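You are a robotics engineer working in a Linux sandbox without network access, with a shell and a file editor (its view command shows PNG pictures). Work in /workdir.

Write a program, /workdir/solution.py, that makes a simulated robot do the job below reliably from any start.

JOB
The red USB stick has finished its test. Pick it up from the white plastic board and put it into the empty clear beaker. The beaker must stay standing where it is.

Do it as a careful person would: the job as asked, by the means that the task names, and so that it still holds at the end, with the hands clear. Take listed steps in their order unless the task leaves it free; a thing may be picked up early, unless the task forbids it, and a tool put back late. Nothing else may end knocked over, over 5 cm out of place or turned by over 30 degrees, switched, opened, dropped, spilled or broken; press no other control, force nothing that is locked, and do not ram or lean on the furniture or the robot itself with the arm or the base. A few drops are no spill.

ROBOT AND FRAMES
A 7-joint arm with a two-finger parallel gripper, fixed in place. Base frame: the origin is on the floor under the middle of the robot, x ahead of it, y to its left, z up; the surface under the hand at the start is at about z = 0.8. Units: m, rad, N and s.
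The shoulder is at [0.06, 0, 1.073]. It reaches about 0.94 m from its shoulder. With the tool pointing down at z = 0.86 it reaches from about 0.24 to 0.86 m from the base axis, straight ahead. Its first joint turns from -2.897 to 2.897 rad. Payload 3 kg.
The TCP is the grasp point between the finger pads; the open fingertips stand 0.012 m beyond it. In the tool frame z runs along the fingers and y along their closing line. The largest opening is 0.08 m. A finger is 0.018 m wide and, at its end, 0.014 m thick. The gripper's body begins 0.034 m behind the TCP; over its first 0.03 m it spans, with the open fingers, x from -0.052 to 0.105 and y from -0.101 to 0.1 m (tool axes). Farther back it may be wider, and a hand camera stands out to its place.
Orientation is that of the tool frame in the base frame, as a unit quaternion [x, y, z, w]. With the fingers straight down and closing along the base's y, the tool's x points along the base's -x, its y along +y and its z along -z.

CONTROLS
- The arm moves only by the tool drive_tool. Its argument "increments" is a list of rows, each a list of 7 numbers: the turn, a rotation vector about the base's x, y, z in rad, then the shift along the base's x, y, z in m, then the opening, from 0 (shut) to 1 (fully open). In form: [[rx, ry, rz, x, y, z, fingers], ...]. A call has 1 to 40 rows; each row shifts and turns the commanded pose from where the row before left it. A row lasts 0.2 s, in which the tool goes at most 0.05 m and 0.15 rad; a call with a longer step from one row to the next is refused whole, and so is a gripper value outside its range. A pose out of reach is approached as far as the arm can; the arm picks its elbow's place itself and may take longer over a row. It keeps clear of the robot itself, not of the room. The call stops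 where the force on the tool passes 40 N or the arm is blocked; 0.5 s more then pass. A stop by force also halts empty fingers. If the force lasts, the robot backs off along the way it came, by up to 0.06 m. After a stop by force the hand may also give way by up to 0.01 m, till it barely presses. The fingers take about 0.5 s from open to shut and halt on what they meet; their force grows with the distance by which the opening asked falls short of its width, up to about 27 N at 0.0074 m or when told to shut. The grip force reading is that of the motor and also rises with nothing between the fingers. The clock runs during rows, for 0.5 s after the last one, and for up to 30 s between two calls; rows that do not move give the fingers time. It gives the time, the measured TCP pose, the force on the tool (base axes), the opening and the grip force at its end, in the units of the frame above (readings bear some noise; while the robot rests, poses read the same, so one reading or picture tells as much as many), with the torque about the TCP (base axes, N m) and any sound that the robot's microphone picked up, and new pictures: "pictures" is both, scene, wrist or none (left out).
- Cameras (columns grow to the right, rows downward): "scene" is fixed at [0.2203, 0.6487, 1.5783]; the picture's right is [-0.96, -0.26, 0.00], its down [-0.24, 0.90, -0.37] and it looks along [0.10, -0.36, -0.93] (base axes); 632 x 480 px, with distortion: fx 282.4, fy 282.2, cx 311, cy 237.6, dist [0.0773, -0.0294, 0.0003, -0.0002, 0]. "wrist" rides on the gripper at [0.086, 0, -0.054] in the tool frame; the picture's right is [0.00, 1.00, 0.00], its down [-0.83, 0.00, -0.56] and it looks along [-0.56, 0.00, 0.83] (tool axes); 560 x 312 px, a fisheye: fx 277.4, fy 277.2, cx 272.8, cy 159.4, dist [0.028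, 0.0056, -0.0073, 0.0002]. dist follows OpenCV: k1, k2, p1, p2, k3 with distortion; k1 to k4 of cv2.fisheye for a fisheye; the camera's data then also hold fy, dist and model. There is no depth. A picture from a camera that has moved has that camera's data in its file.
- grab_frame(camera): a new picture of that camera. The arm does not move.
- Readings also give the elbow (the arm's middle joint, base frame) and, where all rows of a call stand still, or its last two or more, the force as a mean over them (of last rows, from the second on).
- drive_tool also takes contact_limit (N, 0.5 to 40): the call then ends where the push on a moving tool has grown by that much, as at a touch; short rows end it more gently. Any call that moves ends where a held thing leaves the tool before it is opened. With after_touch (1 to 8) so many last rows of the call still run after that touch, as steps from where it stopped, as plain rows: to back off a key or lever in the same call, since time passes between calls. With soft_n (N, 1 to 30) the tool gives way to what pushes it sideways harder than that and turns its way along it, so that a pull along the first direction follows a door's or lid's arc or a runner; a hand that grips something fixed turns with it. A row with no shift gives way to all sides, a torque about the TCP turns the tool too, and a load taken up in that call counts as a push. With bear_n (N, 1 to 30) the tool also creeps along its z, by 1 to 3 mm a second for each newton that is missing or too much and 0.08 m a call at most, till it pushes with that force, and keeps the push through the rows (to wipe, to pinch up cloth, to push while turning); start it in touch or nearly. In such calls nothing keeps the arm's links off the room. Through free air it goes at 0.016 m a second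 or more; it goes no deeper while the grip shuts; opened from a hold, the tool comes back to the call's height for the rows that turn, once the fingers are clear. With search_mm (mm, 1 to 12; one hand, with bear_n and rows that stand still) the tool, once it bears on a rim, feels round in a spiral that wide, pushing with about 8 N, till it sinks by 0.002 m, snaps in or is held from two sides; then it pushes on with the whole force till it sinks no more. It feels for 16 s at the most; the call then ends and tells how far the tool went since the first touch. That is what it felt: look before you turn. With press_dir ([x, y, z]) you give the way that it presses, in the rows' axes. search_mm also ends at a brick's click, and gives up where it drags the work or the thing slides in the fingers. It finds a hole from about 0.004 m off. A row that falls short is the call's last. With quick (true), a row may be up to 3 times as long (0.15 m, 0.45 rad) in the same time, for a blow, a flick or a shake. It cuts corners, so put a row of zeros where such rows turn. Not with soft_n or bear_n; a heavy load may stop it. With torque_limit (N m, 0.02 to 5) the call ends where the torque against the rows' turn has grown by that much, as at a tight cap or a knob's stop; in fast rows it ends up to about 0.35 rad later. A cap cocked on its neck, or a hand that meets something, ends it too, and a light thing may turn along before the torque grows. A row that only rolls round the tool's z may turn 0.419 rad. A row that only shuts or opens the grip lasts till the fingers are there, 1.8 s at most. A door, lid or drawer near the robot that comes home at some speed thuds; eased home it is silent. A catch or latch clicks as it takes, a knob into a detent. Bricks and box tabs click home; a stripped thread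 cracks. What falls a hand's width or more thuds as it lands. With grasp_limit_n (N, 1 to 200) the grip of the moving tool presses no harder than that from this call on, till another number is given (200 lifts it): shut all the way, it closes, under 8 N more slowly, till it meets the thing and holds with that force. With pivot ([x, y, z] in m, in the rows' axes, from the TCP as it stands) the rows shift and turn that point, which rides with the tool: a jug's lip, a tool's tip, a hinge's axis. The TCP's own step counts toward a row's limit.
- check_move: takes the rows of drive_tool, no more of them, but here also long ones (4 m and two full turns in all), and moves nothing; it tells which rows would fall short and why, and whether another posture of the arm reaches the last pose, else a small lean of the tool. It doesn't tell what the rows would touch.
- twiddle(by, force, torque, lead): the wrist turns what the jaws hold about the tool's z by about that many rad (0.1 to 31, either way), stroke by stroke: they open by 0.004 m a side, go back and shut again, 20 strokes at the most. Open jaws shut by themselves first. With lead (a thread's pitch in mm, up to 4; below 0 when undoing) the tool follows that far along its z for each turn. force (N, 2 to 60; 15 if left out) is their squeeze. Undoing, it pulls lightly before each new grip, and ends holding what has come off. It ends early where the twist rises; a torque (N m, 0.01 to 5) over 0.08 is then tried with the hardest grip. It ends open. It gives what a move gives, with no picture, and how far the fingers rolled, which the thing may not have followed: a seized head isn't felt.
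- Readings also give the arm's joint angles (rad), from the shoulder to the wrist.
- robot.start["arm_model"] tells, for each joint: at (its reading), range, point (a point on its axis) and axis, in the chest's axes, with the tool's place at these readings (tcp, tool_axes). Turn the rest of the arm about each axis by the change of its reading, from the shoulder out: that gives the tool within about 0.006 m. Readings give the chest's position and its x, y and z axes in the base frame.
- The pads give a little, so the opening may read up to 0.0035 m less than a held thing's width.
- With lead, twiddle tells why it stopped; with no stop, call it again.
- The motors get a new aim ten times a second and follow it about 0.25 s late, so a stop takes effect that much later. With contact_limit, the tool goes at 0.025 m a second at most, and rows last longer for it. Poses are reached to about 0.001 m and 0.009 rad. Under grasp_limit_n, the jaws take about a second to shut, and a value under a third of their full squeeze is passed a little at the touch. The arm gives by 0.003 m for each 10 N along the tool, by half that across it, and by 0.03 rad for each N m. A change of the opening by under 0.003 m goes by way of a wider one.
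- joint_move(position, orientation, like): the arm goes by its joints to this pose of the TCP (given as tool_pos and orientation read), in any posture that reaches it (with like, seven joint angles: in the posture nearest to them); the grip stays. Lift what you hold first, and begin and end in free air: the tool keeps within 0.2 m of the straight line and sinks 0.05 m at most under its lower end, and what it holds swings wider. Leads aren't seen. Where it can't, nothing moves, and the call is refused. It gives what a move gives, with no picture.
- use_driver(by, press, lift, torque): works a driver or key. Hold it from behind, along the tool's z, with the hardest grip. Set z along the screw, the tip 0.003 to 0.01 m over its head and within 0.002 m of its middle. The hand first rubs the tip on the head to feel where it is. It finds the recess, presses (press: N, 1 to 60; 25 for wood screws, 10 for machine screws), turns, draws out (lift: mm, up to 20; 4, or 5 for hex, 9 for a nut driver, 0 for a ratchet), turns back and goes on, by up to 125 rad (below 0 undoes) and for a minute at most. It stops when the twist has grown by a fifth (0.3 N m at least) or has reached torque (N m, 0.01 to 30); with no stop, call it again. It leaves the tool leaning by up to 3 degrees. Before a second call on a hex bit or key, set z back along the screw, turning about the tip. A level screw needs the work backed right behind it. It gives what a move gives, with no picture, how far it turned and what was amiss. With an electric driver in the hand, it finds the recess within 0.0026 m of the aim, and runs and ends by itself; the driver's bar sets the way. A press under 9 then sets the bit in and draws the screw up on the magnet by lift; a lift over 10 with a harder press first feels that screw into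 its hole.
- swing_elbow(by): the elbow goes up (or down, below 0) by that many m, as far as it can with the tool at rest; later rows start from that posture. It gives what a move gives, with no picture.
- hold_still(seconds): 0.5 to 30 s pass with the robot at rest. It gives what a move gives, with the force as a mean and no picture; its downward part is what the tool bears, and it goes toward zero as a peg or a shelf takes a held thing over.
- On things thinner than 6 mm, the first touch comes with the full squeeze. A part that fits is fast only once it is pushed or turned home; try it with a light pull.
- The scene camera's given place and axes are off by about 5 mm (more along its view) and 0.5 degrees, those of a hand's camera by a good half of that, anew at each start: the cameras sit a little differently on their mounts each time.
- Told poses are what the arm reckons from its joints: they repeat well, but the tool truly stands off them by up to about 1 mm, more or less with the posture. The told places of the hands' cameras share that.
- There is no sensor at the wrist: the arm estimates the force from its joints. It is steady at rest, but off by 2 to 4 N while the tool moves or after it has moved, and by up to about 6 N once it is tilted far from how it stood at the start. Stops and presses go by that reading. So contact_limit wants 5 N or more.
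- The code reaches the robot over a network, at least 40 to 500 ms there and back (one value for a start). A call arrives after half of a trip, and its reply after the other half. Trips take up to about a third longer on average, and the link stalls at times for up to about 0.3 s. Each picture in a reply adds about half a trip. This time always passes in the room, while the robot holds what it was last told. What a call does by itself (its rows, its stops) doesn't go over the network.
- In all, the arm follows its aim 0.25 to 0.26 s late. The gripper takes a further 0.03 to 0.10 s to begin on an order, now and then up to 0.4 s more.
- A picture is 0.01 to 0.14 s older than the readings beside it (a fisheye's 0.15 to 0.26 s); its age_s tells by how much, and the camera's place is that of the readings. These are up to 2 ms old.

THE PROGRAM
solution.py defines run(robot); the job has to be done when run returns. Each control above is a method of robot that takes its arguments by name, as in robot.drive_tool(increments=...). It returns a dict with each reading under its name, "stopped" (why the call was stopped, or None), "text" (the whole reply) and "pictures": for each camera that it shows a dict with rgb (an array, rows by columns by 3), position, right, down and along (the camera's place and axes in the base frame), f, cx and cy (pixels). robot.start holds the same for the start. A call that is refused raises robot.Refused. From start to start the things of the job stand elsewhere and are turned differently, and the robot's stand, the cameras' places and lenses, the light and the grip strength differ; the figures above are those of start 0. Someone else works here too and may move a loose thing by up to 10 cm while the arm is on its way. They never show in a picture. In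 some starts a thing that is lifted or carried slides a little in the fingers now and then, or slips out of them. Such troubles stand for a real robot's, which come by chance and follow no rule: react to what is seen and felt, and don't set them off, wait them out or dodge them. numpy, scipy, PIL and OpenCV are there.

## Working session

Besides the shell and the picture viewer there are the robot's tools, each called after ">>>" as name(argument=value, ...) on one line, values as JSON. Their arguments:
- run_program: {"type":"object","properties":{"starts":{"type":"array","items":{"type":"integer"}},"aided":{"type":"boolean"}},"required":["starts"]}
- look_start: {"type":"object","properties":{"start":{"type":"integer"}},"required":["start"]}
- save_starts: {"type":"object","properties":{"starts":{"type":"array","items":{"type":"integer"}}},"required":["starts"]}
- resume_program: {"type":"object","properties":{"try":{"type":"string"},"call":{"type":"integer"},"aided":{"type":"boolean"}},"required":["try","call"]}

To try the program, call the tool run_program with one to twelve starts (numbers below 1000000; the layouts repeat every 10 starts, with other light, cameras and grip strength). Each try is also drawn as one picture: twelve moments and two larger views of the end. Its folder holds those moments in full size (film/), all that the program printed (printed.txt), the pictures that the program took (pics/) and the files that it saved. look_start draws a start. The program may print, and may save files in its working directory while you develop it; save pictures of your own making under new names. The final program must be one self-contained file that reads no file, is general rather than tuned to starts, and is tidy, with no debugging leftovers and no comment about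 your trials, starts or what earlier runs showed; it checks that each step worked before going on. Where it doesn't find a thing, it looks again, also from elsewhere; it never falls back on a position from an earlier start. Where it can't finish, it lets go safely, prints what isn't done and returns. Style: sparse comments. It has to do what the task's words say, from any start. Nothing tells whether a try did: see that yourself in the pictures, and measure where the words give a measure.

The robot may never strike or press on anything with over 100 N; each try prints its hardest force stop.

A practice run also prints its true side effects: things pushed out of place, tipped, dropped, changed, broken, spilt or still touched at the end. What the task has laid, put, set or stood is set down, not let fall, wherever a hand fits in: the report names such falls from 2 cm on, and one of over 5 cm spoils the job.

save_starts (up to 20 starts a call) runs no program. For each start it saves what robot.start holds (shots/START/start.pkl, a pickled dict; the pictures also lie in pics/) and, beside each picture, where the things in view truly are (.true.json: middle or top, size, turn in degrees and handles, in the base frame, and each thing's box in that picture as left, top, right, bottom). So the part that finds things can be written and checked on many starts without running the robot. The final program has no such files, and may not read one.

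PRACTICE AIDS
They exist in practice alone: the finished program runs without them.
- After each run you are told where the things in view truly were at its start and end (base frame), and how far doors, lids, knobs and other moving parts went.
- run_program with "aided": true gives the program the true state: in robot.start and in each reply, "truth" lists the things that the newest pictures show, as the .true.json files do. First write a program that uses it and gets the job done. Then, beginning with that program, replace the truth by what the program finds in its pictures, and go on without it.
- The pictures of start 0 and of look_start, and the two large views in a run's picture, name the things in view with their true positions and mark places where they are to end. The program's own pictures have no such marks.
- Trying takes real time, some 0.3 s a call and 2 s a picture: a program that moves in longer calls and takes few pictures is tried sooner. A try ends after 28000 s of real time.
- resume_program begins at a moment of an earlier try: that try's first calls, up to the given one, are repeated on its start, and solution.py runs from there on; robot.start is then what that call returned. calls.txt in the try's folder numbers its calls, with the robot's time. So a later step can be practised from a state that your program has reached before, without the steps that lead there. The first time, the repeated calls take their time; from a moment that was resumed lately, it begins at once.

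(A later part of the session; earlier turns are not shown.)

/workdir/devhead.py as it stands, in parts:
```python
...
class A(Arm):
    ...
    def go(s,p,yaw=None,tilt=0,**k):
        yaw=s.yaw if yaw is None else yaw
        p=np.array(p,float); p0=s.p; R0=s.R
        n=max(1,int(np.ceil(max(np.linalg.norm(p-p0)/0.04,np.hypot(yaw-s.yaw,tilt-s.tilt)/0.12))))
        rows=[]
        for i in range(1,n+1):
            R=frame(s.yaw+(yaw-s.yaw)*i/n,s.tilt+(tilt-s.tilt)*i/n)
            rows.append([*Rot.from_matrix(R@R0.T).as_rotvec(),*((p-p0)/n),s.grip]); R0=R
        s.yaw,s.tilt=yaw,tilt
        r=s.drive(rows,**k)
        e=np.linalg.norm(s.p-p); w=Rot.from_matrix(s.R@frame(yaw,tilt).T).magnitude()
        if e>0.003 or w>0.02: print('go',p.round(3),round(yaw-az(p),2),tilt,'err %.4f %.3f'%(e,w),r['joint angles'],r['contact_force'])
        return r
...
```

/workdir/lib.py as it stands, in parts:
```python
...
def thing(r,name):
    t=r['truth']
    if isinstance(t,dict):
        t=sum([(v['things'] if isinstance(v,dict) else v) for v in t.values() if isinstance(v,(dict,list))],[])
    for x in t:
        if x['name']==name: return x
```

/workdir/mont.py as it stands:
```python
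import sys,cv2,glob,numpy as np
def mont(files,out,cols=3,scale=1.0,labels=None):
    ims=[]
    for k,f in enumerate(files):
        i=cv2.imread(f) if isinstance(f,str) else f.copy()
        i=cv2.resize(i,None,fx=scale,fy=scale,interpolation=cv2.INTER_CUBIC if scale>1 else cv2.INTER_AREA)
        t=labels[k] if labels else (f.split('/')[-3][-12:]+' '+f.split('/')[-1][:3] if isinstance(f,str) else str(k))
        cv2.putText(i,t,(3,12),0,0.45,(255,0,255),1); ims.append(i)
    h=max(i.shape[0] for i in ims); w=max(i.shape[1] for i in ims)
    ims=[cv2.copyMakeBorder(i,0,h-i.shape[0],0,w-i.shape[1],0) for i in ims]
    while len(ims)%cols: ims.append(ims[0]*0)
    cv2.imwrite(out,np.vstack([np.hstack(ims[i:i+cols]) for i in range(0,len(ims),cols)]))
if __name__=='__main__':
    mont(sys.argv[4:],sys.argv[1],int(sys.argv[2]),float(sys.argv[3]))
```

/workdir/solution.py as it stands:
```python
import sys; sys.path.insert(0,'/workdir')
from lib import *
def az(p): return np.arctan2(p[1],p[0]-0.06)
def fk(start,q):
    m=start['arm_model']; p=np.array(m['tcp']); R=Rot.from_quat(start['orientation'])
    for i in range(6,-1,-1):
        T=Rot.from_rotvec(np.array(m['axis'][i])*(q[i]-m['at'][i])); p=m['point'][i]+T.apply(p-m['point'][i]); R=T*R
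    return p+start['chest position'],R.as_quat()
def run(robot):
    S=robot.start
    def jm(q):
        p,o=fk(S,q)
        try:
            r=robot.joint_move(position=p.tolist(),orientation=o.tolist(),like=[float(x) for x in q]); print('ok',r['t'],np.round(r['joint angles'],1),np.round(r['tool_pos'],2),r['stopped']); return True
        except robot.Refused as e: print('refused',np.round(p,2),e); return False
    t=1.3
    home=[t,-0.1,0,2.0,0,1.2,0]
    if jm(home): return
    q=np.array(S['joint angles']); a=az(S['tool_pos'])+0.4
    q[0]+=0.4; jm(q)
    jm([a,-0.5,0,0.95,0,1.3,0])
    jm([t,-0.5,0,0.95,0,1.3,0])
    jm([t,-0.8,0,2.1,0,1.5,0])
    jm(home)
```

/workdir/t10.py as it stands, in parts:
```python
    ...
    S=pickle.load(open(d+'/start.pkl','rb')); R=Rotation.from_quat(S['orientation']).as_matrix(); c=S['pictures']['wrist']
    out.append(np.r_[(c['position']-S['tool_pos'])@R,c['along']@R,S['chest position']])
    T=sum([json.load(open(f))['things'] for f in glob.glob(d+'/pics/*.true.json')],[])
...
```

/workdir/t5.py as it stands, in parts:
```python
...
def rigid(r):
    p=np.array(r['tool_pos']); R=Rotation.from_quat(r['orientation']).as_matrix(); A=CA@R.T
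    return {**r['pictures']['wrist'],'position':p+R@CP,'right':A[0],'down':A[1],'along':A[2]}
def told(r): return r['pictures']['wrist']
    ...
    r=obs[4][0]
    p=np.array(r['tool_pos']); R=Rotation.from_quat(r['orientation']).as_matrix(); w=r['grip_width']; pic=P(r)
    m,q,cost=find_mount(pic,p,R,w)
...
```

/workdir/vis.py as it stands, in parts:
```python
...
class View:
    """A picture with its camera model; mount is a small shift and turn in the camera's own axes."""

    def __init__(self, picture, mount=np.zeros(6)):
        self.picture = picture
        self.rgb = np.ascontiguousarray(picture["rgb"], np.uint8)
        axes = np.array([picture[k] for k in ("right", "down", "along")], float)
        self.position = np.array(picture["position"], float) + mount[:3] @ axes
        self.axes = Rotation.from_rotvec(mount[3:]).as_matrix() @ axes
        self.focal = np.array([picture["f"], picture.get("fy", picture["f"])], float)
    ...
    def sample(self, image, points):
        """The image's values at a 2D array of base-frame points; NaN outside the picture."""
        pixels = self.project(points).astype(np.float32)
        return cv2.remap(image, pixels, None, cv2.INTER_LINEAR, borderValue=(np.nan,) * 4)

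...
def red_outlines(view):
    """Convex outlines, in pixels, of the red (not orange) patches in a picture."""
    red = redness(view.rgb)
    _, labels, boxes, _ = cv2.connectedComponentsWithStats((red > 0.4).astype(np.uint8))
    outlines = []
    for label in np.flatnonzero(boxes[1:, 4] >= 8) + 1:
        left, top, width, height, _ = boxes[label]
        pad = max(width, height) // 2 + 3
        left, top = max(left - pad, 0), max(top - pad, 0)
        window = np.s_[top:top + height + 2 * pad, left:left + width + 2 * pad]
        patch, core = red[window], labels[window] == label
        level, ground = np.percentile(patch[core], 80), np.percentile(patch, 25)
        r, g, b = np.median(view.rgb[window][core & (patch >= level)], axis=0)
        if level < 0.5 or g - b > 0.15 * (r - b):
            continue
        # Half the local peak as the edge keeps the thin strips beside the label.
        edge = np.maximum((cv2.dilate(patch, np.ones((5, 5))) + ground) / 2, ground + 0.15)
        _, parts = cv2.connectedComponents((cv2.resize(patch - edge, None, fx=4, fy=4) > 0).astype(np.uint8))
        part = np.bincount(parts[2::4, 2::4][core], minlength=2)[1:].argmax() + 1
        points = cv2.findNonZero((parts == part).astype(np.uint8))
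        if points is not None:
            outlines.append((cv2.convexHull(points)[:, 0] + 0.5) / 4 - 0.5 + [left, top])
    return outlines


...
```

```bash
cd /workdir; cat > core.py <<'E'
"""Picks the red USB stick off the board and puts it into the clear beaker."""
from typing import NamedTuple

import cv2
import numpy as np
from scipy.optimize import least_squares
from scipy.spatial.transform import Rotation

TABLE_Z, BOARD_THICKNESS = 0.80, 0.013
BEAKER_HEIGHT, RIM_RADIUS = 0.094, 0.0345
BODY_LENGTH, BODY_WIDTH, THICKNESS, PLUG_LENGTH = 0.044, 0.0198, 0.009, 0.012

SHOULDER = np.array([0.06, 0.0, 1.073])
WRIST_BACK, WRIST_ASIDE, WRIST_REACH = 0.207, 0.088, 0.705
FINGERTIP, FINGER_HALF_WIDTH, FULL_OPENING, USUAL_OPENING = 0.012, 0.009, 0.08, 0.048
PAD_CORNER = np.array([0.009, -0.0016, 0.0092])
TURN_RANGE = (1.3, 6.55)  # yaw less azimuth that the last joint allows
TRAVEL_Z, LOOK_Z = TABLE_Z + 0.15, TABLE_Z + 0.18
UP = np.array([0.0, 0.0, 1.0])


class Failure(Exception):
    pass


def heading(angle):
    return np.array([np.cos(angle), np.sin(angle), 0.0])


def wrap(angle):
    return (angle + np.pi) % (2 * np.pi) - np.pi


def azimuth(point):
    return np.arctan2(point[1] - SHOULDER[1], point[0] - SHOULDER[0])


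def apart(a, b):
    return np.hypot(a[0] - b[0], a[1] - b[1])


def at_height(pose, z):
    return np.r_[pose[:2], z, pose[3:]]


def tool_axes(yaw, tilt):
    """The camera's side faces yaw; a positive tilt raises it and points the fingers that way."""
    x = np.cos(tilt) * heading(yaw) + np.sin(tilt) * UP
    z = np.sin(tilt) * heading(yaw) - np.cos(tilt) * UP
    return np.column_stack([x, np.cross(z, x), z])


def stretch(pose):
    """Distance from the shoulder to the wrist for a pose [x, y, z, yaw, tilt]."""
    fingers = tool_axes(*pose[3:])[:, 2]
    flange = pose[:3] - WRIST_BACK * fingers - SHOULDER
    along = flange @ fingers
    return np.hypot(along, np.linalg.norm(flange - along * fingers) - WRIST_ASIDE)


def yaws_like(yaw, point, period):
    turns = yaw - azimuth(point) + period * np.arange(-5, 6)
    return turns[(turns > TURN_RANGE[0]) & (turns < TURN_RANGE[1])] + azimuth(point)


def box_points(*sides):
    return np.stack(np.meshgrid(*(np.linspace(*side) for side in sides)), -1).reshape(-1, 3)


HAND = box_points((-0.052, 0.105, 12), (-0.101, 0.101, 15), (-0.094, -0.034, 3))


def clearance(pose, opening, rim):
    """Gap between the beaker and those parts of the hand that are lower than its rim."""
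    half = opening / 2 + 0.02
    fingers = box_points((-0.012, 0.012, 2), (-half, half, 7), (-0.034, FINGERTIP, 2))
    points = pose[:3] + np.vstack([HAND, fingers]) @ tool_axes(*pose[3:]).T
    return apart(points[points[:, 2] < rim[2] + 0.01].T, rim).min(initial=1) - RIM_RADIUS - 0.004


class View:
    """A picture with its camera model; mount is a small shift and turn in the camera's own axes."""

    def __init__(self, picture, mount=np.zeros(6)):
        self.picture = picture
        self.rgb = np.ascontiguousarray(picture["rgb"], np.uint8)
        axes = np.array([picture[k] for k in ("right", "down", "along")], float)
        self.position = np.array(picture["position"], float) + mount[:3] @ axes
        self.axes = Rotation.from_rotvec(mount[3:]).as_matrix() @ axes
        self.focal = np.array([picture["f"], picture.get("fy", picture["f"])], float)
        self.centre = np.array([picture["cx"], picture["cy"]], float)
        k = picture.get("dist", np.zeros(4))
        if picture.get("model") == "fisheye":
            t = self.angles = np.linspace(0, 1.3, 1500)
            self.radii = t * (1 + k[0] * t**2 + k[1] * t**4 + k[2] * t**6 + k[3] * t**8)
        else:
            self.angles = np.linspace(0, 1.05, 1500)
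            t = np.tan(self.angles)
            self.radii = t * (1 + k[0] * t**2 + k[1] * t**4)

    def project(self, points):
        v = (np.asarray(points) - self.position) @ self.axes.T
        side = np.hypot(v[..., 0], v[..., 1]) + 1e-12
        radius = np.interp(np.arctan2(side, v[..., 2]), self.angles, self.radii, right=10)
        return v[..., :2] * (radius / side)[..., None] * self.focal + self.centre

    def rays(self, pixels):
        q = (np.asarray(pixels, float) - self.centre) / self.focal
        radius = np.linalg.norm(q, axis=-1, keepdims=True) + 1e-12
        angle = np.interp(radius, self.radii, self.angles)
        return np.concatenate([q / radius * np.sin(angle), np.cos(angle)], -1) @ self.axes

    def on_level(self, pixels, z):
        rays = self.rays(pixels)
        return self.position + rays * (z - self.position[2]) / np.minimum(rays[..., 2:], -0.02)

    def sample(self, image, points):
        """The image's values at a 2D array of base-frame points; NaN outside the picture."""
        pixels = self.project(points).astype(np.float32)
        return cv2.remap(image.astype(np.float32), pixels, None, cv2.INTER_LINEAR, borderValue=(np.nan,) * 4)

    def log_grey(self):
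        return np.log(cv2.GaussianBlur(self.rgb.astype(np.float32).mean(2), (0, 0), 0.6) + 12)

    def redness(self):
        red, green, blue = np.moveaxis(self.rgb.astype(np.float32), -1, 0)
        return (red - np.maximum(green, blue)) / (red + 20)


def triangulate(views, pixels):
    across = [np.eye(3) - np.outer(ray, ray) for ray in map(View.rays, views, pixels)]
    return np.linalg.solve(sum(across), sum(a @ view.position for a, view in zip(across, views)))


def find_mount(picture, position, rotation, opening):
    """The hand camera's mounting error, from the corners of the two black finger pads, and how well they matched."""
    view = View(picture)
    outward, back = np.meshgrid(*[np.arange(-130, 131) * 0.0001] * 2)
    pattern = np.ones((65, 75), np.float32)
    pattern[25:, 25:] = 0
    corners, pixels, match = [], [], 1.0
    for side in (-1, 1):
        corner = (PAD_CORNER + [0, opening / 2, 0]) * [1, side, 1]
        patch = position + (corner + np.dstack([0 * back, side * outward, -back])) @ rotation.T
        scores = cv2.matchTemplate(np.nan_to_num(view.sample(view.rgb.mean(2), patch)), pattern, cv2.TM_CCOEFF_NORMED)
        _, score, _, (j, i) = cv2.minMaxLoc(scores)
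        corners.append(position + rotation @ corner)
        pixels.append(view.project(patch[i + 25, j + 25]))
        match = min(match, score)
    spread = np.array([0.003, 0.003, 0.005, 0.005, 0.005, 0.005])
    fit = least_squares(lambda m: np.r_[(View(picture, m).project(corners) - pixels).ravel() / 0.4, m / spread],
                        np.zeros(6), x_scale=0.001)
    return fit.x, match if fit.cost < 8 else 0


def find_rims(view, middle, span):
    """Thin dark rings of the beaker's size at middle's height, as (score, centre), best first."""
    cell, count = 0.0015, 48
    pad = int(RIM_RADIUS / cell) + 6
    steps = np.arange(-int(span / cell) - pad, int(span / cell) + pad + 1) * cell
    x, y = np.meshgrid(steps, steps, indexing="ij")
    grid = middle + np.dstack([x, y, 0 * x])
    plan = view.sample(view.log_grey(), grid)
    size = len(steps) - 2 * pad
    score = np.zeros((size, size), np.float32)

    def shifted(angle, offset):
        i, j = pad + np.rint(heading(angle)[:2] * (RIM_RADIUS / cell + offset)).astype(int)
        return plan[i:i + size, j:j + size]

    for a in np.arange(count) * 2 * np.pi / count:
        dip = np.minimum(shifted(a, -3), shifted(a, 3)) - np.minimum(shifted(a, -0.5), shifted(a, 0.5))
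        score += np.nan_to_num(np.clip(dip / 0.12, -0.5, 1)) / count
    found = []
    for _ in range(3):
        i, j = np.unravel_index(score.argmax(), score.shape)
        found.append((float(score[i, j]), grid[i + pad, j + pad]))
        score[max(i - 20, 0):i + 20, max(j - 20, 0):j + 20] = -1
    return found


def trace_rim(view, centre):
    """The exact centre of the ring near centre, and the share of the ring that was seen."""
    gap = 12
    offsets = np.arange(-20 - gap, 21 + gap) * 0.00025
    spokes = np.array([heading(a) for a in np.arange(120) * np.pi / 60])
    profile = view.sample(view.log_grey(), centre + spokes[:, None] * (RIM_RADIUS + offsets)[:, None])
    profile = cv2.GaussianBlur(profile, (13, 1), 2.0)
    dip = np.nan_to_num(np.minimum(profile[:, :-2 * gap], profile[:, 2 * gap:]) - profile[:, gap:-gap])
    points = (spokes * (RIM_RADIUS + offsets[gap:-gap][dip.argmax(1), None]))[dip.max(1) > 0.06]
    if len(points) < 12:
        return centre, 0
    fit = least_squares(lambda x: apart(points.T, x) - x[2], [0, 0, RIM_RADIUS],
                        loss="cauchy", f_scale=0.0006, x_scale=0.001)
    return centre + [*fit.x[:2], 0], np.sum(abs(fit.fun) < 0.0012) / len(spokes)


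class Stick(NamedTuple):
    """Centre of the red body, and axes whose x points away from the plug."""
    centre: np.ndarray
    axes: np.ndarray

    @property
    def middle(self):
        return self.centre - self.axes[:, 0] * PLUG_LENGTH / 2

    @property
    def yaw(self):
        return np.arctan2(self.axes[1, 0], self.axes[0, 0])

    def points(self, local):
        return self.centre + local @ self.axes.T


def body_points(corner=0.0055, edge=0.003):
    """Surface points of the stick's rounded body."""
    core = np.array([BODY_LENGTH / 2 - corner, BODY_WIDTH / 2 - corner, THICKNESS / 2 - edge])
    return np.array([np.sign(out + slope * UP) * core + out * (corner - edge + edge * np.cos(slope))
                     + edge * np.sin(slope) * UP
                     for out in map(heading, np.radians(np.arange(5, 360, 10)))
                     for slope in np.radians([-80, -50, -20, 20, 50, 80])])


BODY = body_points()
COMPASS = np.array([heading(a) for a in np.arange(24) * np.pi / 12])


def red_outlines(view):
    """Convex outlines, in pixels, of the red (not orange) patches in a picture."""
    red = view.redness()
    _, labels, boxes, _ = cv2.connectedComponentsWithStats((red > 0.4).astype(np.uint8))
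    for label in np.flatnonzero(boxes[1:, 4] >= 8) + 1:
        left, top, width, height, _ = boxes[label]
        pad = max(width, height) // 2 + 3
        left, top = max(left - pad, 0), max(top - pad, 0)
        window = np.s_[top:top + height + 2 * pad, left:left + width + 2 * pad]
        patch, core = red[window], labels[window] == label
        level, ground = np.percentile(patch[core], 80), np.percentile(patch, 25)
        r, g, b = np.median(view.rgb[window][core & (patch >= level)], axis=0)
        if level < max(0.5, ground + 0.3) or g - b > 0.15 * (r - b):
            continue
        _, parts = cv2.connectedComponents((patch > ground + 0.15).astype(np.uint8))
        near = cv2.dilate((parts == parts.flat[(patch * core).argmax()]).astype(np.uint8), np.ones((3, 3)))
        # An edge at half the local peak keeps the thin strips beside the label.
        edge = np.maximum((cv2.dilate(patch, np.ones((5, 5))) + ground) / 2, ground + 0.15)
        points = cv2.findNonZero((cv2.resize(patch * near - edge, None, fx=4, fy=4) > 0).astype(np.uint8))
        if points is not None:
            yield (cv2.convexHull(points)[:, 0] + 0.5) / 4 - 0.5 + [left, top]


def fit_stick(view, outline, guess, spread):
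    """Shifts and turns guess (spread: how freely, in its own axes) onto the outline; gives the misfit too."""
    def extent(pixels):
        return (pixels @ COMPASS[:, :2].T).max(0)

    def moved(x):
        return Stick(guess.points(x[:3] * spread[:3]), guess.axes @ Rotation.from_rotvec(x[3:] * spread[3:]).as_matrix())

    seen = extent(outline)
    fit = least_squares(lambda x: np.r_[extent(view.project(moved(x).points(BODY))) - seen, x],
                        np.zeros(6), loss="soft_l1", max_nfev=30)
    size = np.ptp(view.project(guess.points(BODY)), axis=0).max()
    return moved(fit.x), np.sqrt(np.mean(fit.fun**2)) / size


def plug_evidence(view, stick):
    """How much the -x end looks like the plug's: a pale label before it and edges beyond it."""
    square = box_points((-1, 1, 13), (-1, 1, 13), (0, 0, 1)).reshape(13, 13, 3)
    label = square * 0.004 + [-0.013, 0, THICKNESS / 2]
    plug = square * [0.004, 0.009, 0] + [-BODY_LENGTH / 2 - 0.007, 0, 0.002]
    edges = np.diff(view.sample(view.log_grey(), stick.points(plug)), axis=0)
    return np.nan_to_num(4 * abs(edges).mean() - view.sample(view.redness(), stick.points(label)).mean())


def lying_sticks(view):
    """Red things of the stick's size that lie on pale ground, as (doubt, stick), likeliest first."""
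    found = []
    level = TABLE_Z + BOARD_THICKNESS + THICKNESS / 2
    for outline in red_outlines(view):
        (x, y), (a, b), angle = cv2.minAreaRect((view.on_level(outline, level)[:, :2] * 1000).astype(np.float32))
        if not (22 < max(a, b) < 80 and 9 < min(a, b) < 45):
            continue
        axes = Rotation.from_euler("z", angle + 90 * (b > a), degrees=True).as_matrix()
        guess = Stick(np.array([x / 1000, y / 1000, level]), axes)
        stick, misfit = fit_stick(view, outline, guess, np.array([0.05, 0.05, 0.005, 0, 0, 1]))
        stick = max(stick, Stick(stick.centre, stick.axes * [-1, -1, 1]), key=lambda s: plug_evidence(view, s))
        ground = view.sample(view.rgb.min(2), stick.points(COMPASS * [0.045, 0.03, 0])[None])
        body = view.sample(view.rgb[..., 0], stick.points(COMPASS * [0.012, 0.005, 0])[None])
        pale = np.mean(ground > 0.5 * np.median(body))
        found.append((misfit + 0.2 * (1 - pale), stick))
    return sorted(found, key=lambda item: item[0])


class Arm:
    """Moves the tool through poses [x, y, z, yaw, tilt] and keeps the hand camera calibrated."""

    def __init__(self, robot):
        self.robot, self.state = robot, robot.start
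        self.opening = USUAL_OPENING
        self.mount, self.mount_match = np.zeros(6), 0.88
        camera = robot.start["pictures"]["wrist"]
        self.camera_place = (camera["position"] - self.position) @ self.rotation
        self.camera_axes = {k: camera[k] @ self.rotation for k in ("right", "down", "along")}

    @property
    def position(self):
        return np.array(self.state["tool_pos"], float)

    @property
    def rotation(self):
        return Rotation.from_quat(self.state["orientation"]).as_matrix()

    @property
    def pose(self):
        x, y, _ = self.rotation.T
        rough = azimuth(self.position) + np.pi - self.state["joint angles"][6]
        return np.r_[self.position, rough + wrap(np.arctan2(y[0], -y[1]) - rough), np.arcsin(x[2])]

    @property
    def holding(self):
        return self.opening == 0 and self.state["grip_width"] > 0.005

    def rows(self, poses, step, turn):
        rows, last, rotation = [], self.pose, self.rotation
        for pose in poses:
            change = pose - last
            count = int(max(np.linalg.norm(change[:3]) / step, np.linalg.norm(change[3:]) / turn)) + 1
            for k in range(1, count + 1):
                before, rotation = rotation, tool_axes(*(last + change * k / count)[3:])
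                spin = Rotation.from_matrix(rotation @ before.T).as_rotvec()
                rows.append(np.r_[spin, change[:3] / count, self.opening / FULL_OPENING].tolist())
            last = pose
        return rows

    def go(self, *poses, step=0.035, **options):
        """True if the last pose was reached without a stop."""
        rows = self.rows(poses, step, 0.11)
        for first in range(0, len(rows), 40):
            self.state = self.robot.drive_tool(increments=rows[first:first + 40], **options)
            if self.state["stopped"]:
                return False
        return np.linalg.norm(self.position - poses[-1][:3]) < 0.005

    def route(self, pose):
        """Up, across above everything on the table, and no lower than that at the end."""
        return [at_height(p, max(p[2], TRAVEL_Z)) for p in (self.pose, pose)]

    def reaches(self, pose):
        rows = self.rows([*self.route(pose), pose], 0.15, 0.5)
        return "would fall short" not in self.robot.check_move(increments=rows)

    def travel(self, pose):
        """Goes to a pose from above, feeling its way where it is low."""
        if apart(self.pose, pose) > 0.02 or abs(self.pose - pose)[3:].max() > 0.25 or pose[2] >= TRAVEL_Z:
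            if not self.go(*self.route(pose)):
                return False
        return pose[2] >= TRAVEL_Z or self.go(pose, contact_limit=10)

    def touch(self, lowest):
        """Creeps down until the tool meets something, then eases off."""
        touched = not self.go(at_height(self.pose, lowest), step=0.001, contact_limit=6)
        if touched:
            self.go(self.pose + [0, 0, 0.001, 0, 0])
        return touched

    def rest(self, **options):
        self.state = self.robot.drive_tool(increments=[[0] * 6 + [self.opening / FULL_OPENING]], **options)

    def grip(self, opening):
        self.opening = opening
        self.rest()

    def look(self):
        self.rest(pictures="wrist")
        picture = {**self.state["pictures"]["wrist"], "position": self.position + self.rotation @ self.camera_place,
                   **{k: self.rotation @ axis for k, axis in self.camera_axes.items()}}
        if self.opening == USUAL_OPENING:
            mount, match = find_mount(picture, self.position, self.rotation, self.state["grip_width"])
            if match > self.mount_match:
                self.mount, self.mount_match = mount, match
        return View(picture, self.mount)

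    def overview(self):
        return View(self.robot.grab_frame(camera="scene")["pictures"]["scene"])

    def take_posture(self, joints):
        start = self.robot.start
        model = start["arm_model"]
        point, rotation = np.array(model["tcp"]), Rotation.from_quat(start["orientation"])
        for i in reversed(range(7)):
            turn = Rotation.from_rotvec(np.multiply(model["axis"][i], joints[i] - model["at"][i]))
            point, rotation = model["point"][i] + turn.apply(point - model["point"][i]), turn * rotation
        try:
            self.state = self.robot.joint_move(position=(point + start["chest position"]).tolist(),
                                               orientation=rotation.as_quat().tolist(), like=list(map(float, joints)))
        except self.robot.Refused:
            return False
        return not self.state["stopped"]

    def unfold(self, bearing):
        """Brings the elbow up; a forearm that is caught behind the stand's pole is first raised over it."""
        ready = [bearing, -0.1, 0, 2.0, 0, 1.2, 0]
        if self.take_posture(ready):
            return
        for swing in (0.4, -0.4, 0.7):
            aside = azimuth(self.position) + swing
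            self.take_posture(self.state["joint angles"] + swing * np.eye(7)[0])
            self.take_posture([aside, -0.5, 0, 0.95, 0, 1.3, 0])
            if self.take_posture([bearing, -0.5, 0, 0.95, 0, 1.3, 0]):
                self.take_posture([bearing, -0.8, 0, 2.1, 0, 1.5, 0])
            if self.take_posture(ready):
                return
        raise Failure("the arm cannot swing over the table")


class Job:
    def __init__(self, robot):
        self.arm = Arm(robot)
        self.views = [View(picture) for picture in robot.start["pictures"].values()]
        seen = self.stick_guesses()
        self.last_seen = seen[0] if seen else self.arm.position
        self.free_spot = seen[0] if seen else None
        self.rim_sights = []
        self.held = None
        self.missed = []

    def look(self):
        self.views = [self.arm.look()]
        return self.views[0]

    def hover(self, point, z, turn, tilt=0.0):
        """Goes over a point, or as near to that as the arm reaches with ease."""
        pose = np.r_[point[:2], z, azimuth(point) + turn, tilt]
        while stretch(pose) > WRIST_REACH - 0.02:
            pose[:3] -= 0.01 * heading(azimuth(point))
        self.arm.travel(pose)

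    def present_turn(self):
        return np.clip(self.arm.pose[3] - azimuth(self.arm.position), *TURN_RANGE)

    def search(self, name, guesses, confirm, around):
        """Tries what the latest pictures suggest, then new pictures from ever further off."""
        bearing = azimuth(around)
        lookouts = [(around, 0.25, 2.3), (around, 0.33, 4.3)]
        lookouts += [(SHOULDER + 0.52 * heading(bearing + swing), 0.35, np.pi) for swing in (0, -0.7, 0.5, -1.3)]
        for lookout in [None] + lookouts:
            if lookout:
                point, height, turn = lookout
                self.hover(point, TABLE_Z + height, turn)
                self.views = [self.look(), self.arm.overview()]
            for guess in guesses()[:2]:
                result = confirm(guess)
                if result is not None:
                    return result
        raise Failure(f"the {name} was not found")

    def stick_guesses(self):
        found = sorted((item for view in self.views for item in lying_sticks(view)), key=lambda item: item[0])
        return [stick.centre for doubt, stick in found if doubt < 0.3 and apart(stick.centre, SHOULDER) < 1]

    def stick_in_view(self):
        for doubt, stick in lying_sticks(self.look()):
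            if doubt < 0.09 and abs(stick.centre[2] - TABLE_Z - 0.012) < 0.02:
                self.last_seen = stick.centre
                return stick
        return None

    def confirm_stick(self, guess):
        for turn in (self.present_turn(), 4.7):
            self.hover(guess, LOOK_Z - 0.01, turn)
            stick = self.stick_in_view()
            if stick:
                return stick
        return None

    def find_stick(self):
        stick = self.search("red USB stick", self.stick_guesses, self.confirm_stick, self.last_seen)
        if self.free_spot is None or apart(self.free_spot, stick.centre) > 0.15 and not self.held:
            self.free_spot = stick.centre
        return stick

    @property
    def rim(self):
        pictures, pixels = zip(*self.rim_sights)
        return triangulate([View(picture, self.arm.mount) for picture in pictures], pixels)

    def rim_guesses(self):
        middle = at_height(self.last_seen, TABLE_Z + BEAKER_HEIGHT)
        found = sorted((item for view in self.views for item in find_rims(view, middle, 0.6)), key=lambda item: -item[0])
        return [centre for score, centre in found if score > 0.38 and apart(centre, SHOULDER) < 1]

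    def confirm_rim(self, guess):
        """Sights the rim from opposite sides, which cancels most of the camera's error."""
        sights = []
        for turn in sorted((2.1, 2.1 + np.pi), key=lambda turn: abs(turn - self.present_turn())):
            self.hover(guess, LOOK_Z, turn)
            view = self.look()
            score, centre = find_rims(view, guess, 0.12)[0]
            centre, share = trace_rim(view, centre)
            if score < 0.4 or share < 0.4 or sights and apart(centre, guess) > 0.025:
                return None
            sights.append((view.picture, view.project(centre)))
            guess = centre
        return sights

    def find_beaker(self):
        around = self.rim if self.rim_sights else self.last_seen
        self.rim_sights = self.search("beaker", self.rim_guesses, self.confirm_rim, around)

    def beaker_stands_still(self, view):
        rim = self.rim
        centre, share = trace_rim(view, find_rims(view, rim, 0.006)[0][1])
        return share > 0.25 and apart(centre, rim) < 0.008

    def plan_grasp(self, stick):
        """The plainest reachable grasp that clears the beaker: the pose at touch-down and the opening."""
        plans, rim, present = [], self.rim, self.arm.pose[3]
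        floor = stick.centre[2] - THICKNESS / 2
        for skew in np.arange(-5, 7) * np.pi / 12:
            opening = min(USUAL_OPENING + 0.04 * abs(np.sin(skew)), FULL_OPENING)
            for yaw in yaws_like(stick.yaw + skew, stick.centre, np.pi):
                for tilt in (0, 0.2, 0.4, 0.6, -0.25):
                    z = floor + FINGERTIP * np.cos(tilt) + FINGER_HALF_WIDTH * abs(np.sin(tilt))
                    for shift in (0.002, -0.008, 0.02):
                        pose = np.r_[(stick.middle + shift * stick.axes[:, 0])[:2], z, yaw, tilt]
                        reach = max(stretch(pose), stretch(at_height(pose, TRAVEL_Z)))
                        gap = clearance(pose, opening, rim)
                        if reach > WRIST_REACH or gap < 0.003:
                            continue
                        repeats = sum(apart(pose, old) < 0.015 and abs(np.sin(yaw - old[3])) < 0.2 for old in self.missed)
                        cost = (abs(skew) + abs(tilt) + 60 * abs(shift - 0.002) + 0.03 * abs(yaw - present) + 0.4 * repeats
                                + 10 * max(reach - WRIST_REACH + 0.02, 0) + 15 * max(0.02 - gap, 0))
                        plans.append((cost, pose, opening))
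        for _, pose, opening in sorted(plans, key=lambda plan: plan[0])[:25]:
            if self.arm.reaches(pose):
                return pose, opening
        raise Failure("the stick lies where the hand cannot get at it")

    def pick(self, stick):
        """Comes down in stages, looking at each whether the stick still lies there."""
        arm = self.arm
        for _ in range(6):
            pose, opening = self.plan_grasp(stick)
            aimed_at = stick
            arrived = arm.travel(pose + [0, 0, 0.045, 0, 0])
            stick = self.stick_in_view()
            if not stick or not arrived:
                return False
            if apart(stick.middle, aimed_at.middle) < 0.012 and abs(np.sin(stick.yaw - aimed_at.yaw)) < 0.2:
                break
        else:
            return False
        pose, opening = self.plan_grasp(stick)
        self.missed.append(pose)
        arm.opening = opening
        if not (arm.travel(pose + [0, 0, 0.045, 0, 0]) and arm.travel(pose + [0, 0, 0.012, 0, 0])):
            return False
        outlines = red_outlines(self.look())
        if not any(apart(self.views[0].on_level(o, stick.centre[2]).mean(0), stick.centre) < 0.012 for o in outlines):
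            return False
        if not arm.touch(pose[2] - 0.018):
            return False
        arm.grip(0)
        if not arm.holding:
            return False
        along = heading(pose[3]) * np.sign(np.cos(stick.yaw - pose[3]))
        centre = arm.position + along * ((stick.centre - arm.position) @ along) - (pose[2] - stick.centre[2] + 0.001) * UP
        axes = np.column_stack([along, np.cross(UP, along), UP])
        self.held = Stick((centre - arm.position) @ arm.rotation, arm.rotation.T @ axes)
        self.missed.pop()
        self.pick_pose = arm.pose
        arm.go(at_height(arm.pose, TRAVEL_Z), step=0.02)
        return arm.holding

    def check_hold(self, view):
        """Updates how the stick sits between the fingers; True if it will pass the beaker's mouth so."""
        position, rotation = self.arm.position, self.arm.rotation
        guess = Stick(position + rotation @ self.held.centre, rotation @ self.held.axes)
        spread = np.array([0.008, 0.002, 0.002, 0.05, 0.15, 0.05])
        fits = [fit_stick(view, outline, guess, spread) for outline in red_outlines(view)
                if apart(outline.mean(0), view.project(guess.centre)) < 60]
        stick, misfit = min(fits, key=lambda fit: fit[1], default=(None, 1))
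        if misfit > 0.05:
            return False
        self.held = Stick((stick.centre - position) @ rotation, rotation.T @ stick.axes)
        return self.arm.state["grip_width"] < BODY_WIDTH + 0.003 and abs(self.held.middle[0]) < 0.012

    def drop_pose(self, yaw, tilt):
        """The pose that has the whole stick centred in the beaker, just below its rim."""
        pose = np.r_[self.rim - tool_axes(yaw, tilt) @ self.held.middle, yaw, tilt]
        return at_height(pose, self.rim[2] - 0.004)

    def plan_drop(self):
        bearing = azimuth(self.rim)
        yaw = bearing + np.clip(self.arm.pose[3] - bearing, TURN_RANGE[0] + 0.2, TURN_RANGE[1] - 0.2)
        for yaw, tilt in [(yaw, 0), (bearing + np.pi, 0)] + [(bearing + 2 * np.pi, t) for t in (0.2, 0.4, 0.6)]:
            pose = self.drop_pose(yaw, tilt)
            if stretch(pose) < WRIST_REACH and self.arm.reaches(pose):
                return yaw, tilt
        raise Failure("the beaker is out of reach")

    def put_in(self):
        """Carries the stick over and lowers it in stages; it is let go only inside the rim."""
        arm = self.arm
        attitude = self.plan_drop()
        arm.travel(at_height(self.drop_pose(*attitude), TRAVEL_Z))
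        for height in (0.034, 0, None):
            if not arm.holding:
                return
            view = self.look()
            if not arm.holding:
                return
            if not self.check_hold(view):
                return self.set_down()
            if height is None:
                arm.grip(BODY_WIDTH + 0.005)
                return
            if not self.beaker_stands_still(view):
                return self.find_beaker()
            pose = self.drop_pose(*attitude)
            if not arm.go(at_height(pose, arm.position[2]), pose + [0, 0, height, 0, 0],
                          step=0.004 if height else 0.002, contact_limit=6):
                return self.find_beaker() if arm.holding else None

    def set_down(self):
        """Lays the stick back on the board, as level as it was picked up."""
        arm = self.arm
        turn = self.pick_pose[3] - azimuth(self.pick_pose)
        z = TABLE_Z + BOARD_THICKNESS + FINGERTIP
        pose = np.r_[self.free_spot[:2], z + 0.035, azimuth(self.free_spot) + turn, self.pick_pose[4]]
        arm.travel(pose)
        if arm.holding:
            arm.touch(z - 0.02)
        self.last_seen = arm.position
        arm.grip(min(max(arm.state["grip_width"] + 0.015, USUAL_OPENING), FULL_OPENING))

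    def withdraw(self):
        self.arm.go(at_height(self.arm.pose, max(self.arm.position[2], LOOK_Z)), step=0.02)
        self.arm.grip(USUAL_OPENING)

    def stick_is_in_beaker(self):
        self.hover(self.rim, LOOK_Z + 0.02, self.present_turn(), 0.55)
        view = self.look()
        score, centre = find_rims(view, self.rim, 0.12)[0]
        if score < 0.4 or apart(centre, self.rim) > 0.012:
            self.find_beaker()
            self.hover(self.rim, LOOK_Z + 0.02, self.present_turn(), 0.55)
            view = self.look()
        for outline in red_outlines(view):
            points = view.on_level(outline, TABLE_Z + 0.01)
            if apart(points.T, self.rim).max() < RIM_RADIUS + 0.01 and np.ptp(points, axis=0).max() > 0.015:
                return True
        return False

    def do(self):
        self.arm.unfold(azimuth(self.last_seen))
        start_views = self.views
        self.find_beaker()
        self.views = self.views + start_views
        for _ in range(10):
            if not self.arm.holding:
                picked = self.pick(self.find_stick())
                if not picked:
                    self.arm.grip(max(self.arm.opening, USUAL_OPENING))
                    self.withdraw()
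                    continue
            self.put_in()
            if not self.arm.holding:
                self.withdraw()
                if self.stick_is_in_beaker():
                    return
        raise Failure("the stick could not be got into the beaker")


def run(robot):
    job = Job(robot)
    try:
        job.do()
        print("Done: the red USB stick lies in the beaker.")
    except (Failure, robot.Refused) as reason:
        if job.arm.holding:
            job.set_down()
        job.withdraw()
        print("Not done:", reason)
E
cat > t11.py <<'E'
import pickle,glob,time,json
from core import *
from lib import thing
from t5 import rigid
items=[]
for d in sorted(glob.glob('shots/*')):
    S=pickle.load(open(d+'/start.pkl','rb'))
    T=sum([json.load(open(f))['things'] for f in glob.glob(d+'/pics/*.true.json')],[])
    st=[t for t in T if t['name']=='usb stick']
    for cam in('scene','wrist'): items.append((d,cam,S['pictures'][cam],st[0] if st else None))
for f in sorted(glob.glob('runs/00[457]*/log.pkl')):
    for r in pickle.load(open(f,'rb')):
        if r['tag'] in('survey','stick','cal','rim'):
            items.append((f[5:16],r['tag'],rigid(r),thing(r,'usb stick')))
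good=[];bad=[];t0=time.time()
for d,cam,pic,st in items:
    v=View(pic); hit=False
    if st: yaw=np.radians(st['yaw']); tc=np.array(st['centre'])+0.006*heading(yaw)
    for q,s in lying_sticks(v):
        if st and apart(s.centre,tc)<0.035:
            hit=True
            ev=plug_evidence(v,s)-plug_evidence(v,Stick(s.centre,s.axes*[-1,-1,1]))
            good.append((d,cam,round(q,3),((s.centre-tc)*1000).round().astype(int).tolist(),round(np.degrees(wrap(s.yaw-yaw))),round(float(ev),2)))
        else: bad.append((d,cam,round(q,3),s.centre.round(3).tolist()))
    if st and not hit:
        p=v.project(tc); h,w=v.rgb.shape[:2]
        if 8<p[0]<w-8 and 8<p[1]<h-8: print('miss',d,cam,p.round())
print(len(items),time.time()-t0,len(good),len(bad))
for cam in('scene','wrist','survey','rim','stick','cal'):
    G=[g for g in good if g[1]==cam]
    print(cam,len(G),'q',np.percentile([g[2] for g in G],[50,90,100]),'err',np.percentile(np.abs([g[3] for g in G]),[50,100],axis=0).tolist(),'yaw',np.percentile(np.abs([g[4] for g in G]),[50,90,100]),'ev',np.percentile([g[5] for g in G],[0,50]))
for g in sorted(good,key=lambda g:-g[2])[:12]: print(*g)
print('bad')
for g in sorted(bad,key=lambda g:g[2])[:14]: print(*g)
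E
python3 t11.py
```

```text
miss shots/1 scene [371. 386.]
miss shots/58 wrist [387. 252.]
miss 004_start21 rim [401. 238.]
miss 004_start21 rim [415. 271.]
miss 004_start26 rim [165. 241.]
miss 004_start26 rim [153. 270.]
miss 004_start26 stick [265.  58.]
miss 004_start28 stick [182. 127.]
204 5.96205735206604 169 61
scene 39 q [0.028  0.0598 0.129 ] err [[3.0, 3.0, 2.0], [12.0, 10.0, 4.0]] yaw [ 3.  11.2 34. ] ev [0.26 0.92]
wrist 34 q [0.0395 0.0689 0.245 ] err [[4.0, 3.0, 6.5], [19.0, 15.0, 28.0]] yaw [  3.5  23.1 157. ] ev [0.13 0.82]
survey 12 q [0.0305 0.0505 0.055 ] err [[4.5, 4.0, 9.5], [15.0, 10.0, 23.0]] yaw [ 5.5 10.8 13. ] ev [0.78 0.84]
rim 35 q [0.031  0.0846 0.132 ] err [[9.0, 4.0, 10.0], [33.0, 29.0, 26.0]] yaw [  3.  19. 157.] ev [0.07 0.89]
stick 31 q [0.01  0.024 0.089] err [[3.0, 2.0, 3.0], [14.0, 21.0, 15.0]] yaw [1. 1. 6.] ev [0.48 1.03]
cal 18 q [0.008  0.0093 0.01  ] err [[2.5, 2.5, 2.0], [4.0, 4.0, 4.0]] yaw [1. 1. 1.] ev [0.99 1.09]
shots/48 wrist 0.245 [15, -9, 0] -109 0.13
shots/44 wrist 0.177 [8, 15, -17] -18 0.19
004_start20 rim 0.132 [16, 29, -12] -16 0.18
shots/19 scene 0.129 [6, 4, -2] -5 0.49
shots/0 wrist 0.122 [11, 12, -14] 157 0.45
shots/49 scene 0.11 [1, -4, -2] -12 0.51
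004_start29 rim 0.102 [13, -12, -10] 27 0.22
005_start38 rim 0.097 [33, -3, -26] 10 0.07
005_start27 rim 0.089 [4, 0, 2] 2 0.53
005_start39 stick 0.089 [-3, 9, -10] 2 0.48
shots/6 scene 0.087 [-4, -1, -3] 9 0.53
005_start36 rim 0.078 [17, -10, -6] 0 0.78
bad
004_start26 stick 0.01 [0.653, 0.281, 0.819]
004_start28 stick 0.01 [0.244, 0.634, 0.819]
shots/12 scene 0.068 [0.115, 1.031, 0.814]
shots/41 wrist 0.07 [0.121, 1.027, 0.811]
004_start20 survey 0.072 [-0.506, 1.018, 0.815]
shots/12 wrist 0.083 [0.119, 1.038, 0.817]
shots/18 wrist 0.086 [0.079, 1.128, 0.818]
shots/5 wrist 0.087 [0.084, 1.068, 0.814]
shots/51 scene 0.093 [0.117, 1.042, 0.815]
shots/48 scene 0.094 [0.08, 1.129, 0.819]
shots/45 wrist 0.096 [0.08, 1.065, 0.818]
004_start29 rim 0.102 [0.326, 0.981, 0.831]
005_start36 stick 0.109 [0.695, 0.085, 0.807]
shots/6 scene 0.111 [0.808, 0.741, 0.822]
```

```bash
cd /workdir; python3 - <<'E'
s=open('core.py').read()
s=s.replace("cv2.resize(patch * near - edge, None, fx=4, fy=4)","cv2.resize(np.where(near, patch - edge, -0.1), None, fx=4, fy=4)")
open('core.py','w').write(s)
E
python3 t11.py | head -16; cat > t9.py <<'E'
import pickle,glob,json
from core import *
from mont import mont
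ims=[];labs=[]
for s,cam in ((12,'scene'),(41,'wrist'),(12,'wrist'),(18,'wrist'),(5,'wrist'),(48,'scene'),(6,'scene'),(48,'wrist'),(44,'wrist'),(0,'wrist'),(1,'scene')):
    S=pickle.load(open(f'shots/{s}/start.pkl','rb')); v=View(S['pictures'][cam])
    O=list(red_outlines(v))
    for q,st in lying_sticks(v):
        u=v.project(st.centre); k=3
        im=cv2.warpAffine(v.rgb[...,::-1],np.array([[k,0,80-k*u[0]],[0,k,80-k*u[1]]]),(160,160),flags=cv2.INTER_CUBIC)
        for o in O: cv2.polylines(im,[np.rint((o-u)*k+80).astype(np.int32)],True,(0,255,0),1)
        ims.append(im); labs.append('%d %s %.2f'%(s,cam,q))
mont(ims,'v/a.png',9,1,labs)
E
python3 t9.py
```

```text
miss shots/58 wrist [387. 252.]
miss 004_start21 rim [401. 238.]
miss 004_start21 rim [415. 271.]
miss 004_start26 rim [165. 241.]
miss 004_start26 rim [153. 270.]
miss 004_start26 stick [265.  58.]
miss 004_start28 stick [182. 127.]
204 6.177528619766235 170 60
scene 40 q [0.025  0.0594 0.129 ] err [[3.0, 3.0, 1.5], [12.0, 10.0, 4.0]] yaw [ 3.  11.1 34. ] ev [0.26  0.925]
wrist 34 q [0.0395 0.0689 0.245 ] err [[4.0, 3.0, 6.5], [19.0, 15.0, 28.0]] yaw [  3.5  23.1 157. ] ev [0.13 0.82]
survey 12 q [0.0305 0.0505 0.055 ] err [[4.5, 4.0, 9.5], [15.0, 10.0, 23.0]] yaw [ 5.5 10.8 13. ] ev [0.78 0.84]
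rim 35 q [0.031  0.0846 0.132 ] err [[9.0, 4.0, 10.0], [33.0, 29.0, 26.0]] yaw [  3.  19. 157.] ev [0.07 0.89]
stick 31 q [0.01  0.024 0.089] err [[3.0, 2.0, 3.0], [14.0, 21.0, 15.0]] yaw [1. 1. 6.] ev [0.48 1.03]
cal 18 q [0.008  0.0093 0.01  ] err [[2.5, 2.5, 2.0], [4.0, 4.0, 4.0]] yaw [1. 1. 1.] ev [0.99 1.09]
shots/48 wrist 0.245 [15, -9, 0] -109 0.13
shots/44 wrist 0.177 [8, 15, -17] -18 0.19
```

View /workdir/v/a.png

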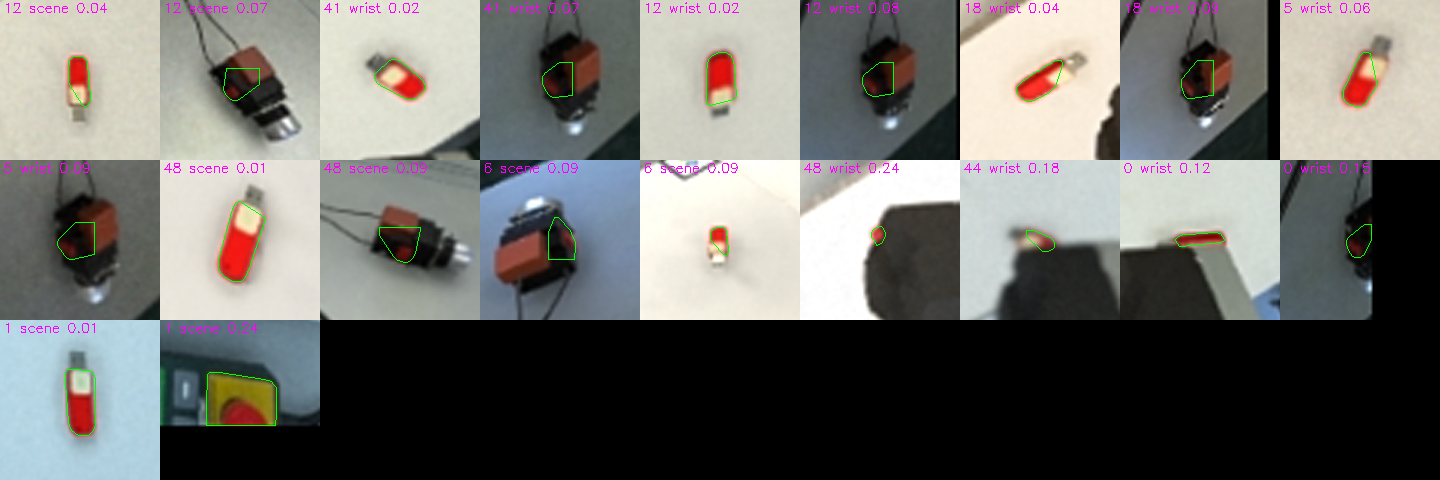

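```bash
cd /workdir; python3 - <<'E'
s=open('core.py').read()
old=s[s.index("        ground = view.sample(view.rgb.min(2)"):s.index("    return sorted(found, key=lambda item: item[0])\n\n\nclass Arm")]
new='''        inside = stick.points(COMPASS * [0.009, 0.005, 0] + [0.007, 0, 0.003])[None]
        ground = view.sample(view.rgb.min(2), stick.points(COMPASS * [0.045, 0.03, 0])[None])
        solid = np.mean(view.sample(view.redness(), inside) > 0.45)
        pale = np.mean(ground > 0.5 * np.median(view.sample(view.rgb[..., 0], inside)))
        found.append((misfit + 0.15 * (1 - solid) + 0.06 * (1 - pale), stick))
'''
s=s.replace(old,new)
s=s.replace('''        seen = self.stick_guesses()
        self.last_seen = seen[0] if seen else self.arm.position
        self.free_spot = seen[0] if seen else None
''','''        guesses, sure = self.stick_guesses(), self.stick_guesses(SURE)
        self.last_seen = guesses[0] if guesses else self.arm.position
        self.free_spot = sure[0] if sure else None
''')
s=s.replace("def stick_guesses(self):","def stick_guesses(self, limit=0.3):").replace("if doubt < 0.3 and","if doubt < limit and")
s=s.replace("if doubt < 0.09 and","if doubt < SURE and")
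s=s.replace("if self.free_spot is None or apart(self.free_spot, stick.centre) > 0.15 and not self.held:","if self.free_spot is None:")
s=s.replace("UP = np.array([0.0, 0.0, 1.0])\n","SURE = 0.06  # most doubt with which a red thing counts as the stick\nUP = np.array([0.0, 0.0, 1.0])\n")
open('core.py','w').write(s)
E
python3 t11.py | tail -34
cat > devtail.py <<'E'


# ---- dev diagnostics ----
import pickle, sys
sys.path.insert(0,'/workdir')
from lib import thing as _thing
_LOG=[]; _T={}
def _mm(v): return np.round(np.asarray(v)*1000,1).tolist()
class _Proxy:
    def __init__(s,r): s.r=r; s.start=r.start; s.Refused=r.Refused; s.note(r.start)
    def note(s,x):
        if x.get('truth'):
            for n in('usb stick','lab beaker'):
                t=_thing(x,n)
                if t: _T[n]=t
    def __getattr__(s,n):
        f=getattr(s.r,n)
        def g(**k):
            x=f(**k); s.note(x)
            st=[]; fr=sys._getframe(1)
            while fr:
                st.append(fr.f_code.co_name); fr=fr.f_back
            st=[a for a in st if a not in('w','g','run','_run','<module>','do')][:5]
            _LOG.append({**x,'call':n,'stack':st,'opts':{a:b for a,b in k.items() if a!='increments'}})
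            if x.get('stopped') and 'touch' not in st: print(' STOP',len(_LOG),st[:3],x['stopped'][:45],np.round(x['tool_pos'],3).tolist(),x['contact_force'])
            return x
        return g
def _wrap(cls,name,after):
    f=getattr(cls,name)
    def w(self,*a,**k):
        r=f(self,*a,**k); after(self,r,*a); return r
    setattr(cls,name,w)
def _rim():
    b=_T['lab beaker']; return np.r_[(np.array(b['centre'])+0.002*heading(np.radians(b['yaw'])))[:2],0.895]
def _a(self,r,*a):
    if r and _T.get('usb stick'):
        t=_T['usb stick']; e=r.middle-t['centre']
        if np.abs(e).max()>0.005 or abs(wrap(r.yaw-np.radians(t['yaw'])))>0.1: print(' see z%.3f'%self.arm.position[2],_mm(e),round(np.degrees(wrap(r.yaw-np.radians(t['yaw'])))))
    if not r: print(' see none',len(_LOG),[round(q,3) for q,_ in lying_sticks(self.views[0])])
_wrap(Job,'stick_in_view',_a)
_P=[None]
def _b(self,r,st):
    p,o=r; txt='plan r%.2f turn %.1f skew %.2f tilt %.2f shift %.0f gap %.2f'%(apart(p,SHOULDER),p[3]-azimuth(p),wrap(2*(p[3]-st.yaw))/2,p[4],1000*(p[:3]-st.middle)@st.axes[:,0],min(9,clearance(p,o,self.rim)))
    if _P[0] is None or apart(_P[0],p)>0.012 or abs(_P[0]-p)[3:].max()>0.1: print(txt)
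    _P[0]=p
_wrap(Job,'plan_grasp',_b)
def _c(self,r,*a):
    print('pick',r,'t',self.arm.state['t'],'w',self.arm.state['grip_width'],'z %.4f'%self.pick_pose[2] if r else '','match %.2f'%self.arm.mount_match,'rimerr',_mm(self.rim-_rim()) if 'lab beaker' in _T else '')
_wrap(Job,'pick',_c)
def _d(self,r,*a):
    A=self.arm; txt=' hold z%.3f %s mid %s pitch %.0f'%(A.position[2],r,_mm(self.held.middle),np.degrees(np.arcsin(self.held.axes[2,0])))
    if 'usb stick' in _T:
        t=_T['usb stick']; txt+=' true %s %s off %s'%(_mm((t['centre']-A.position)@A.rotation),t['tilt'],_mm((t['centre']-_rim())@tool_axes(A.pose[3],0))[:2])
    print(txt)
_wrap(Job,'check_hold',_d)
_wrap(Job,'beaker_stands_still',lambda s,r,v: r or print(' beaker moved?',len(_LOG),trace_rim(v,find_rims(v,s.rim,0.006)[0][1])))
_wrap(Job,'confirm_rim',lambda s,r,g: r or print(' rim not confirmed',len(_LOG),g.round(3)))
_wrap(Job,'set_down',lambda s,r: print(' set down'))
_wrap(Job,'stick_is_in_beaker',lambda s,r: print('in beaker',r,'t',s.arm.state['t']))
_run=run
def run(robot):
    try: _run(_Proxy(robot))
    finally: pickle.dump(_LOG,open('log.pkl','wb'))
E
cat core.py devtail.py > solution.py
```

```text
204 6.13162636756897 170 60
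scene 40 q [0.025  0.0594 0.129 ] err [[3.0, 3.0, 1.5], [12.0, 10.0, 4.0]] yaw [ 3.  11.1 34. ] ev [0.26  0.925]
wrist 34 q [0.037  0.0689 0.358 ] err [[4.0, 3.0, 6.5], [19.0, 15.0, 28.0]] yaw [  3.5  23.1 157. ] ev [0.13 0.82]
survey 12 q [0.0305 0.0505 0.055 ] err [[4.5, 4.0, 9.5], [15.0, 10.0, 23.0]] yaw [ 5.5 10.8 13. ] ev [0.78 0.84]
rim 35 q [0.031  0.0532 0.174 ] err [[9.0, 4.0, 10.0], [33.0, 29.0, 26.0]] yaw [  3.  19. 157.] ev [0.07 0.89]
stick 31 q [0.01  0.017 0.043] err [[3.0, 2.0, 3.0], [14.0, 21.0, 15.0]] yaw [1. 1. 6.] ev [0.48 1.03]
cal 18 q [0.008  0.0093 0.01  ] err [[2.5, 2.5, 2.0], [4.0, 4.0, 4.0]] yaw [1. 1. 1.] ev [0.99 1.09]
shots/48 wrist 0.358 [15, -9, 0] -109 0.13
shots/44 wrist 0.249 [8, 15, -17] -18 0.19
005_start38 rim 0.174 [33, -3, -26] 10 0.07
shots/0 wrist 0.15 [11, 12, -14] 157 0.45
004_start20 rim 0.144 [16, 29, -12] -16 0.18
shots/19 scene 0.129 [6, 4, -2] -5 0.49
shots/49 scene 0.11 [1, -4, -2] -12 0.51
005_start25 rim 0.091 [25, 15, -15] -157 0.12
shots/6 scene 0.087 [-4, -1, -3] 9 0.53
shots/56 wrist 0.071 [9, -3, -13] 16 0.63
shots/42 wrist 0.064 [4, -1, -8] 0 0.81
shots/16 scene 0.063 [4, -8, -1] 10 0.62
bad
004_start26 stick 0.01 [0.653, 0.281, 0.819]
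004_start28 stick 0.01 [0.244, 0.634, 0.819]
004_start20 survey 0.08 [-0.506, 1.018, 0.815]
004_start29 rim 0.097 [0.326, 0.981, 0.831]
005_start33 rim 0.119 [0.091, 1.07, 0.808]
004_start20 rim 0.126 [0.357, 0.803, 0.791]
007_start47 cal 0.133 [-0.533, 0.93, 0.818]
004_start21 survey 0.137 [-0.412, 0.87, 0.855]
005_start39 rim 0.155 [0.821, 0.699, 0.803]
005_start38 rim 0.165 [0.091, 1.127, 0.817]
007_start47 cal 0.169 [0.408, 0.546, 0.823]
004_start29 rim 0.171 [0.826, 0.687, 0.812]
shots/12 scene 0.172 [0.115, 1.031, 0.814]
shots/14 scene 0.178 [0.342, 0.911, 0.82]
```

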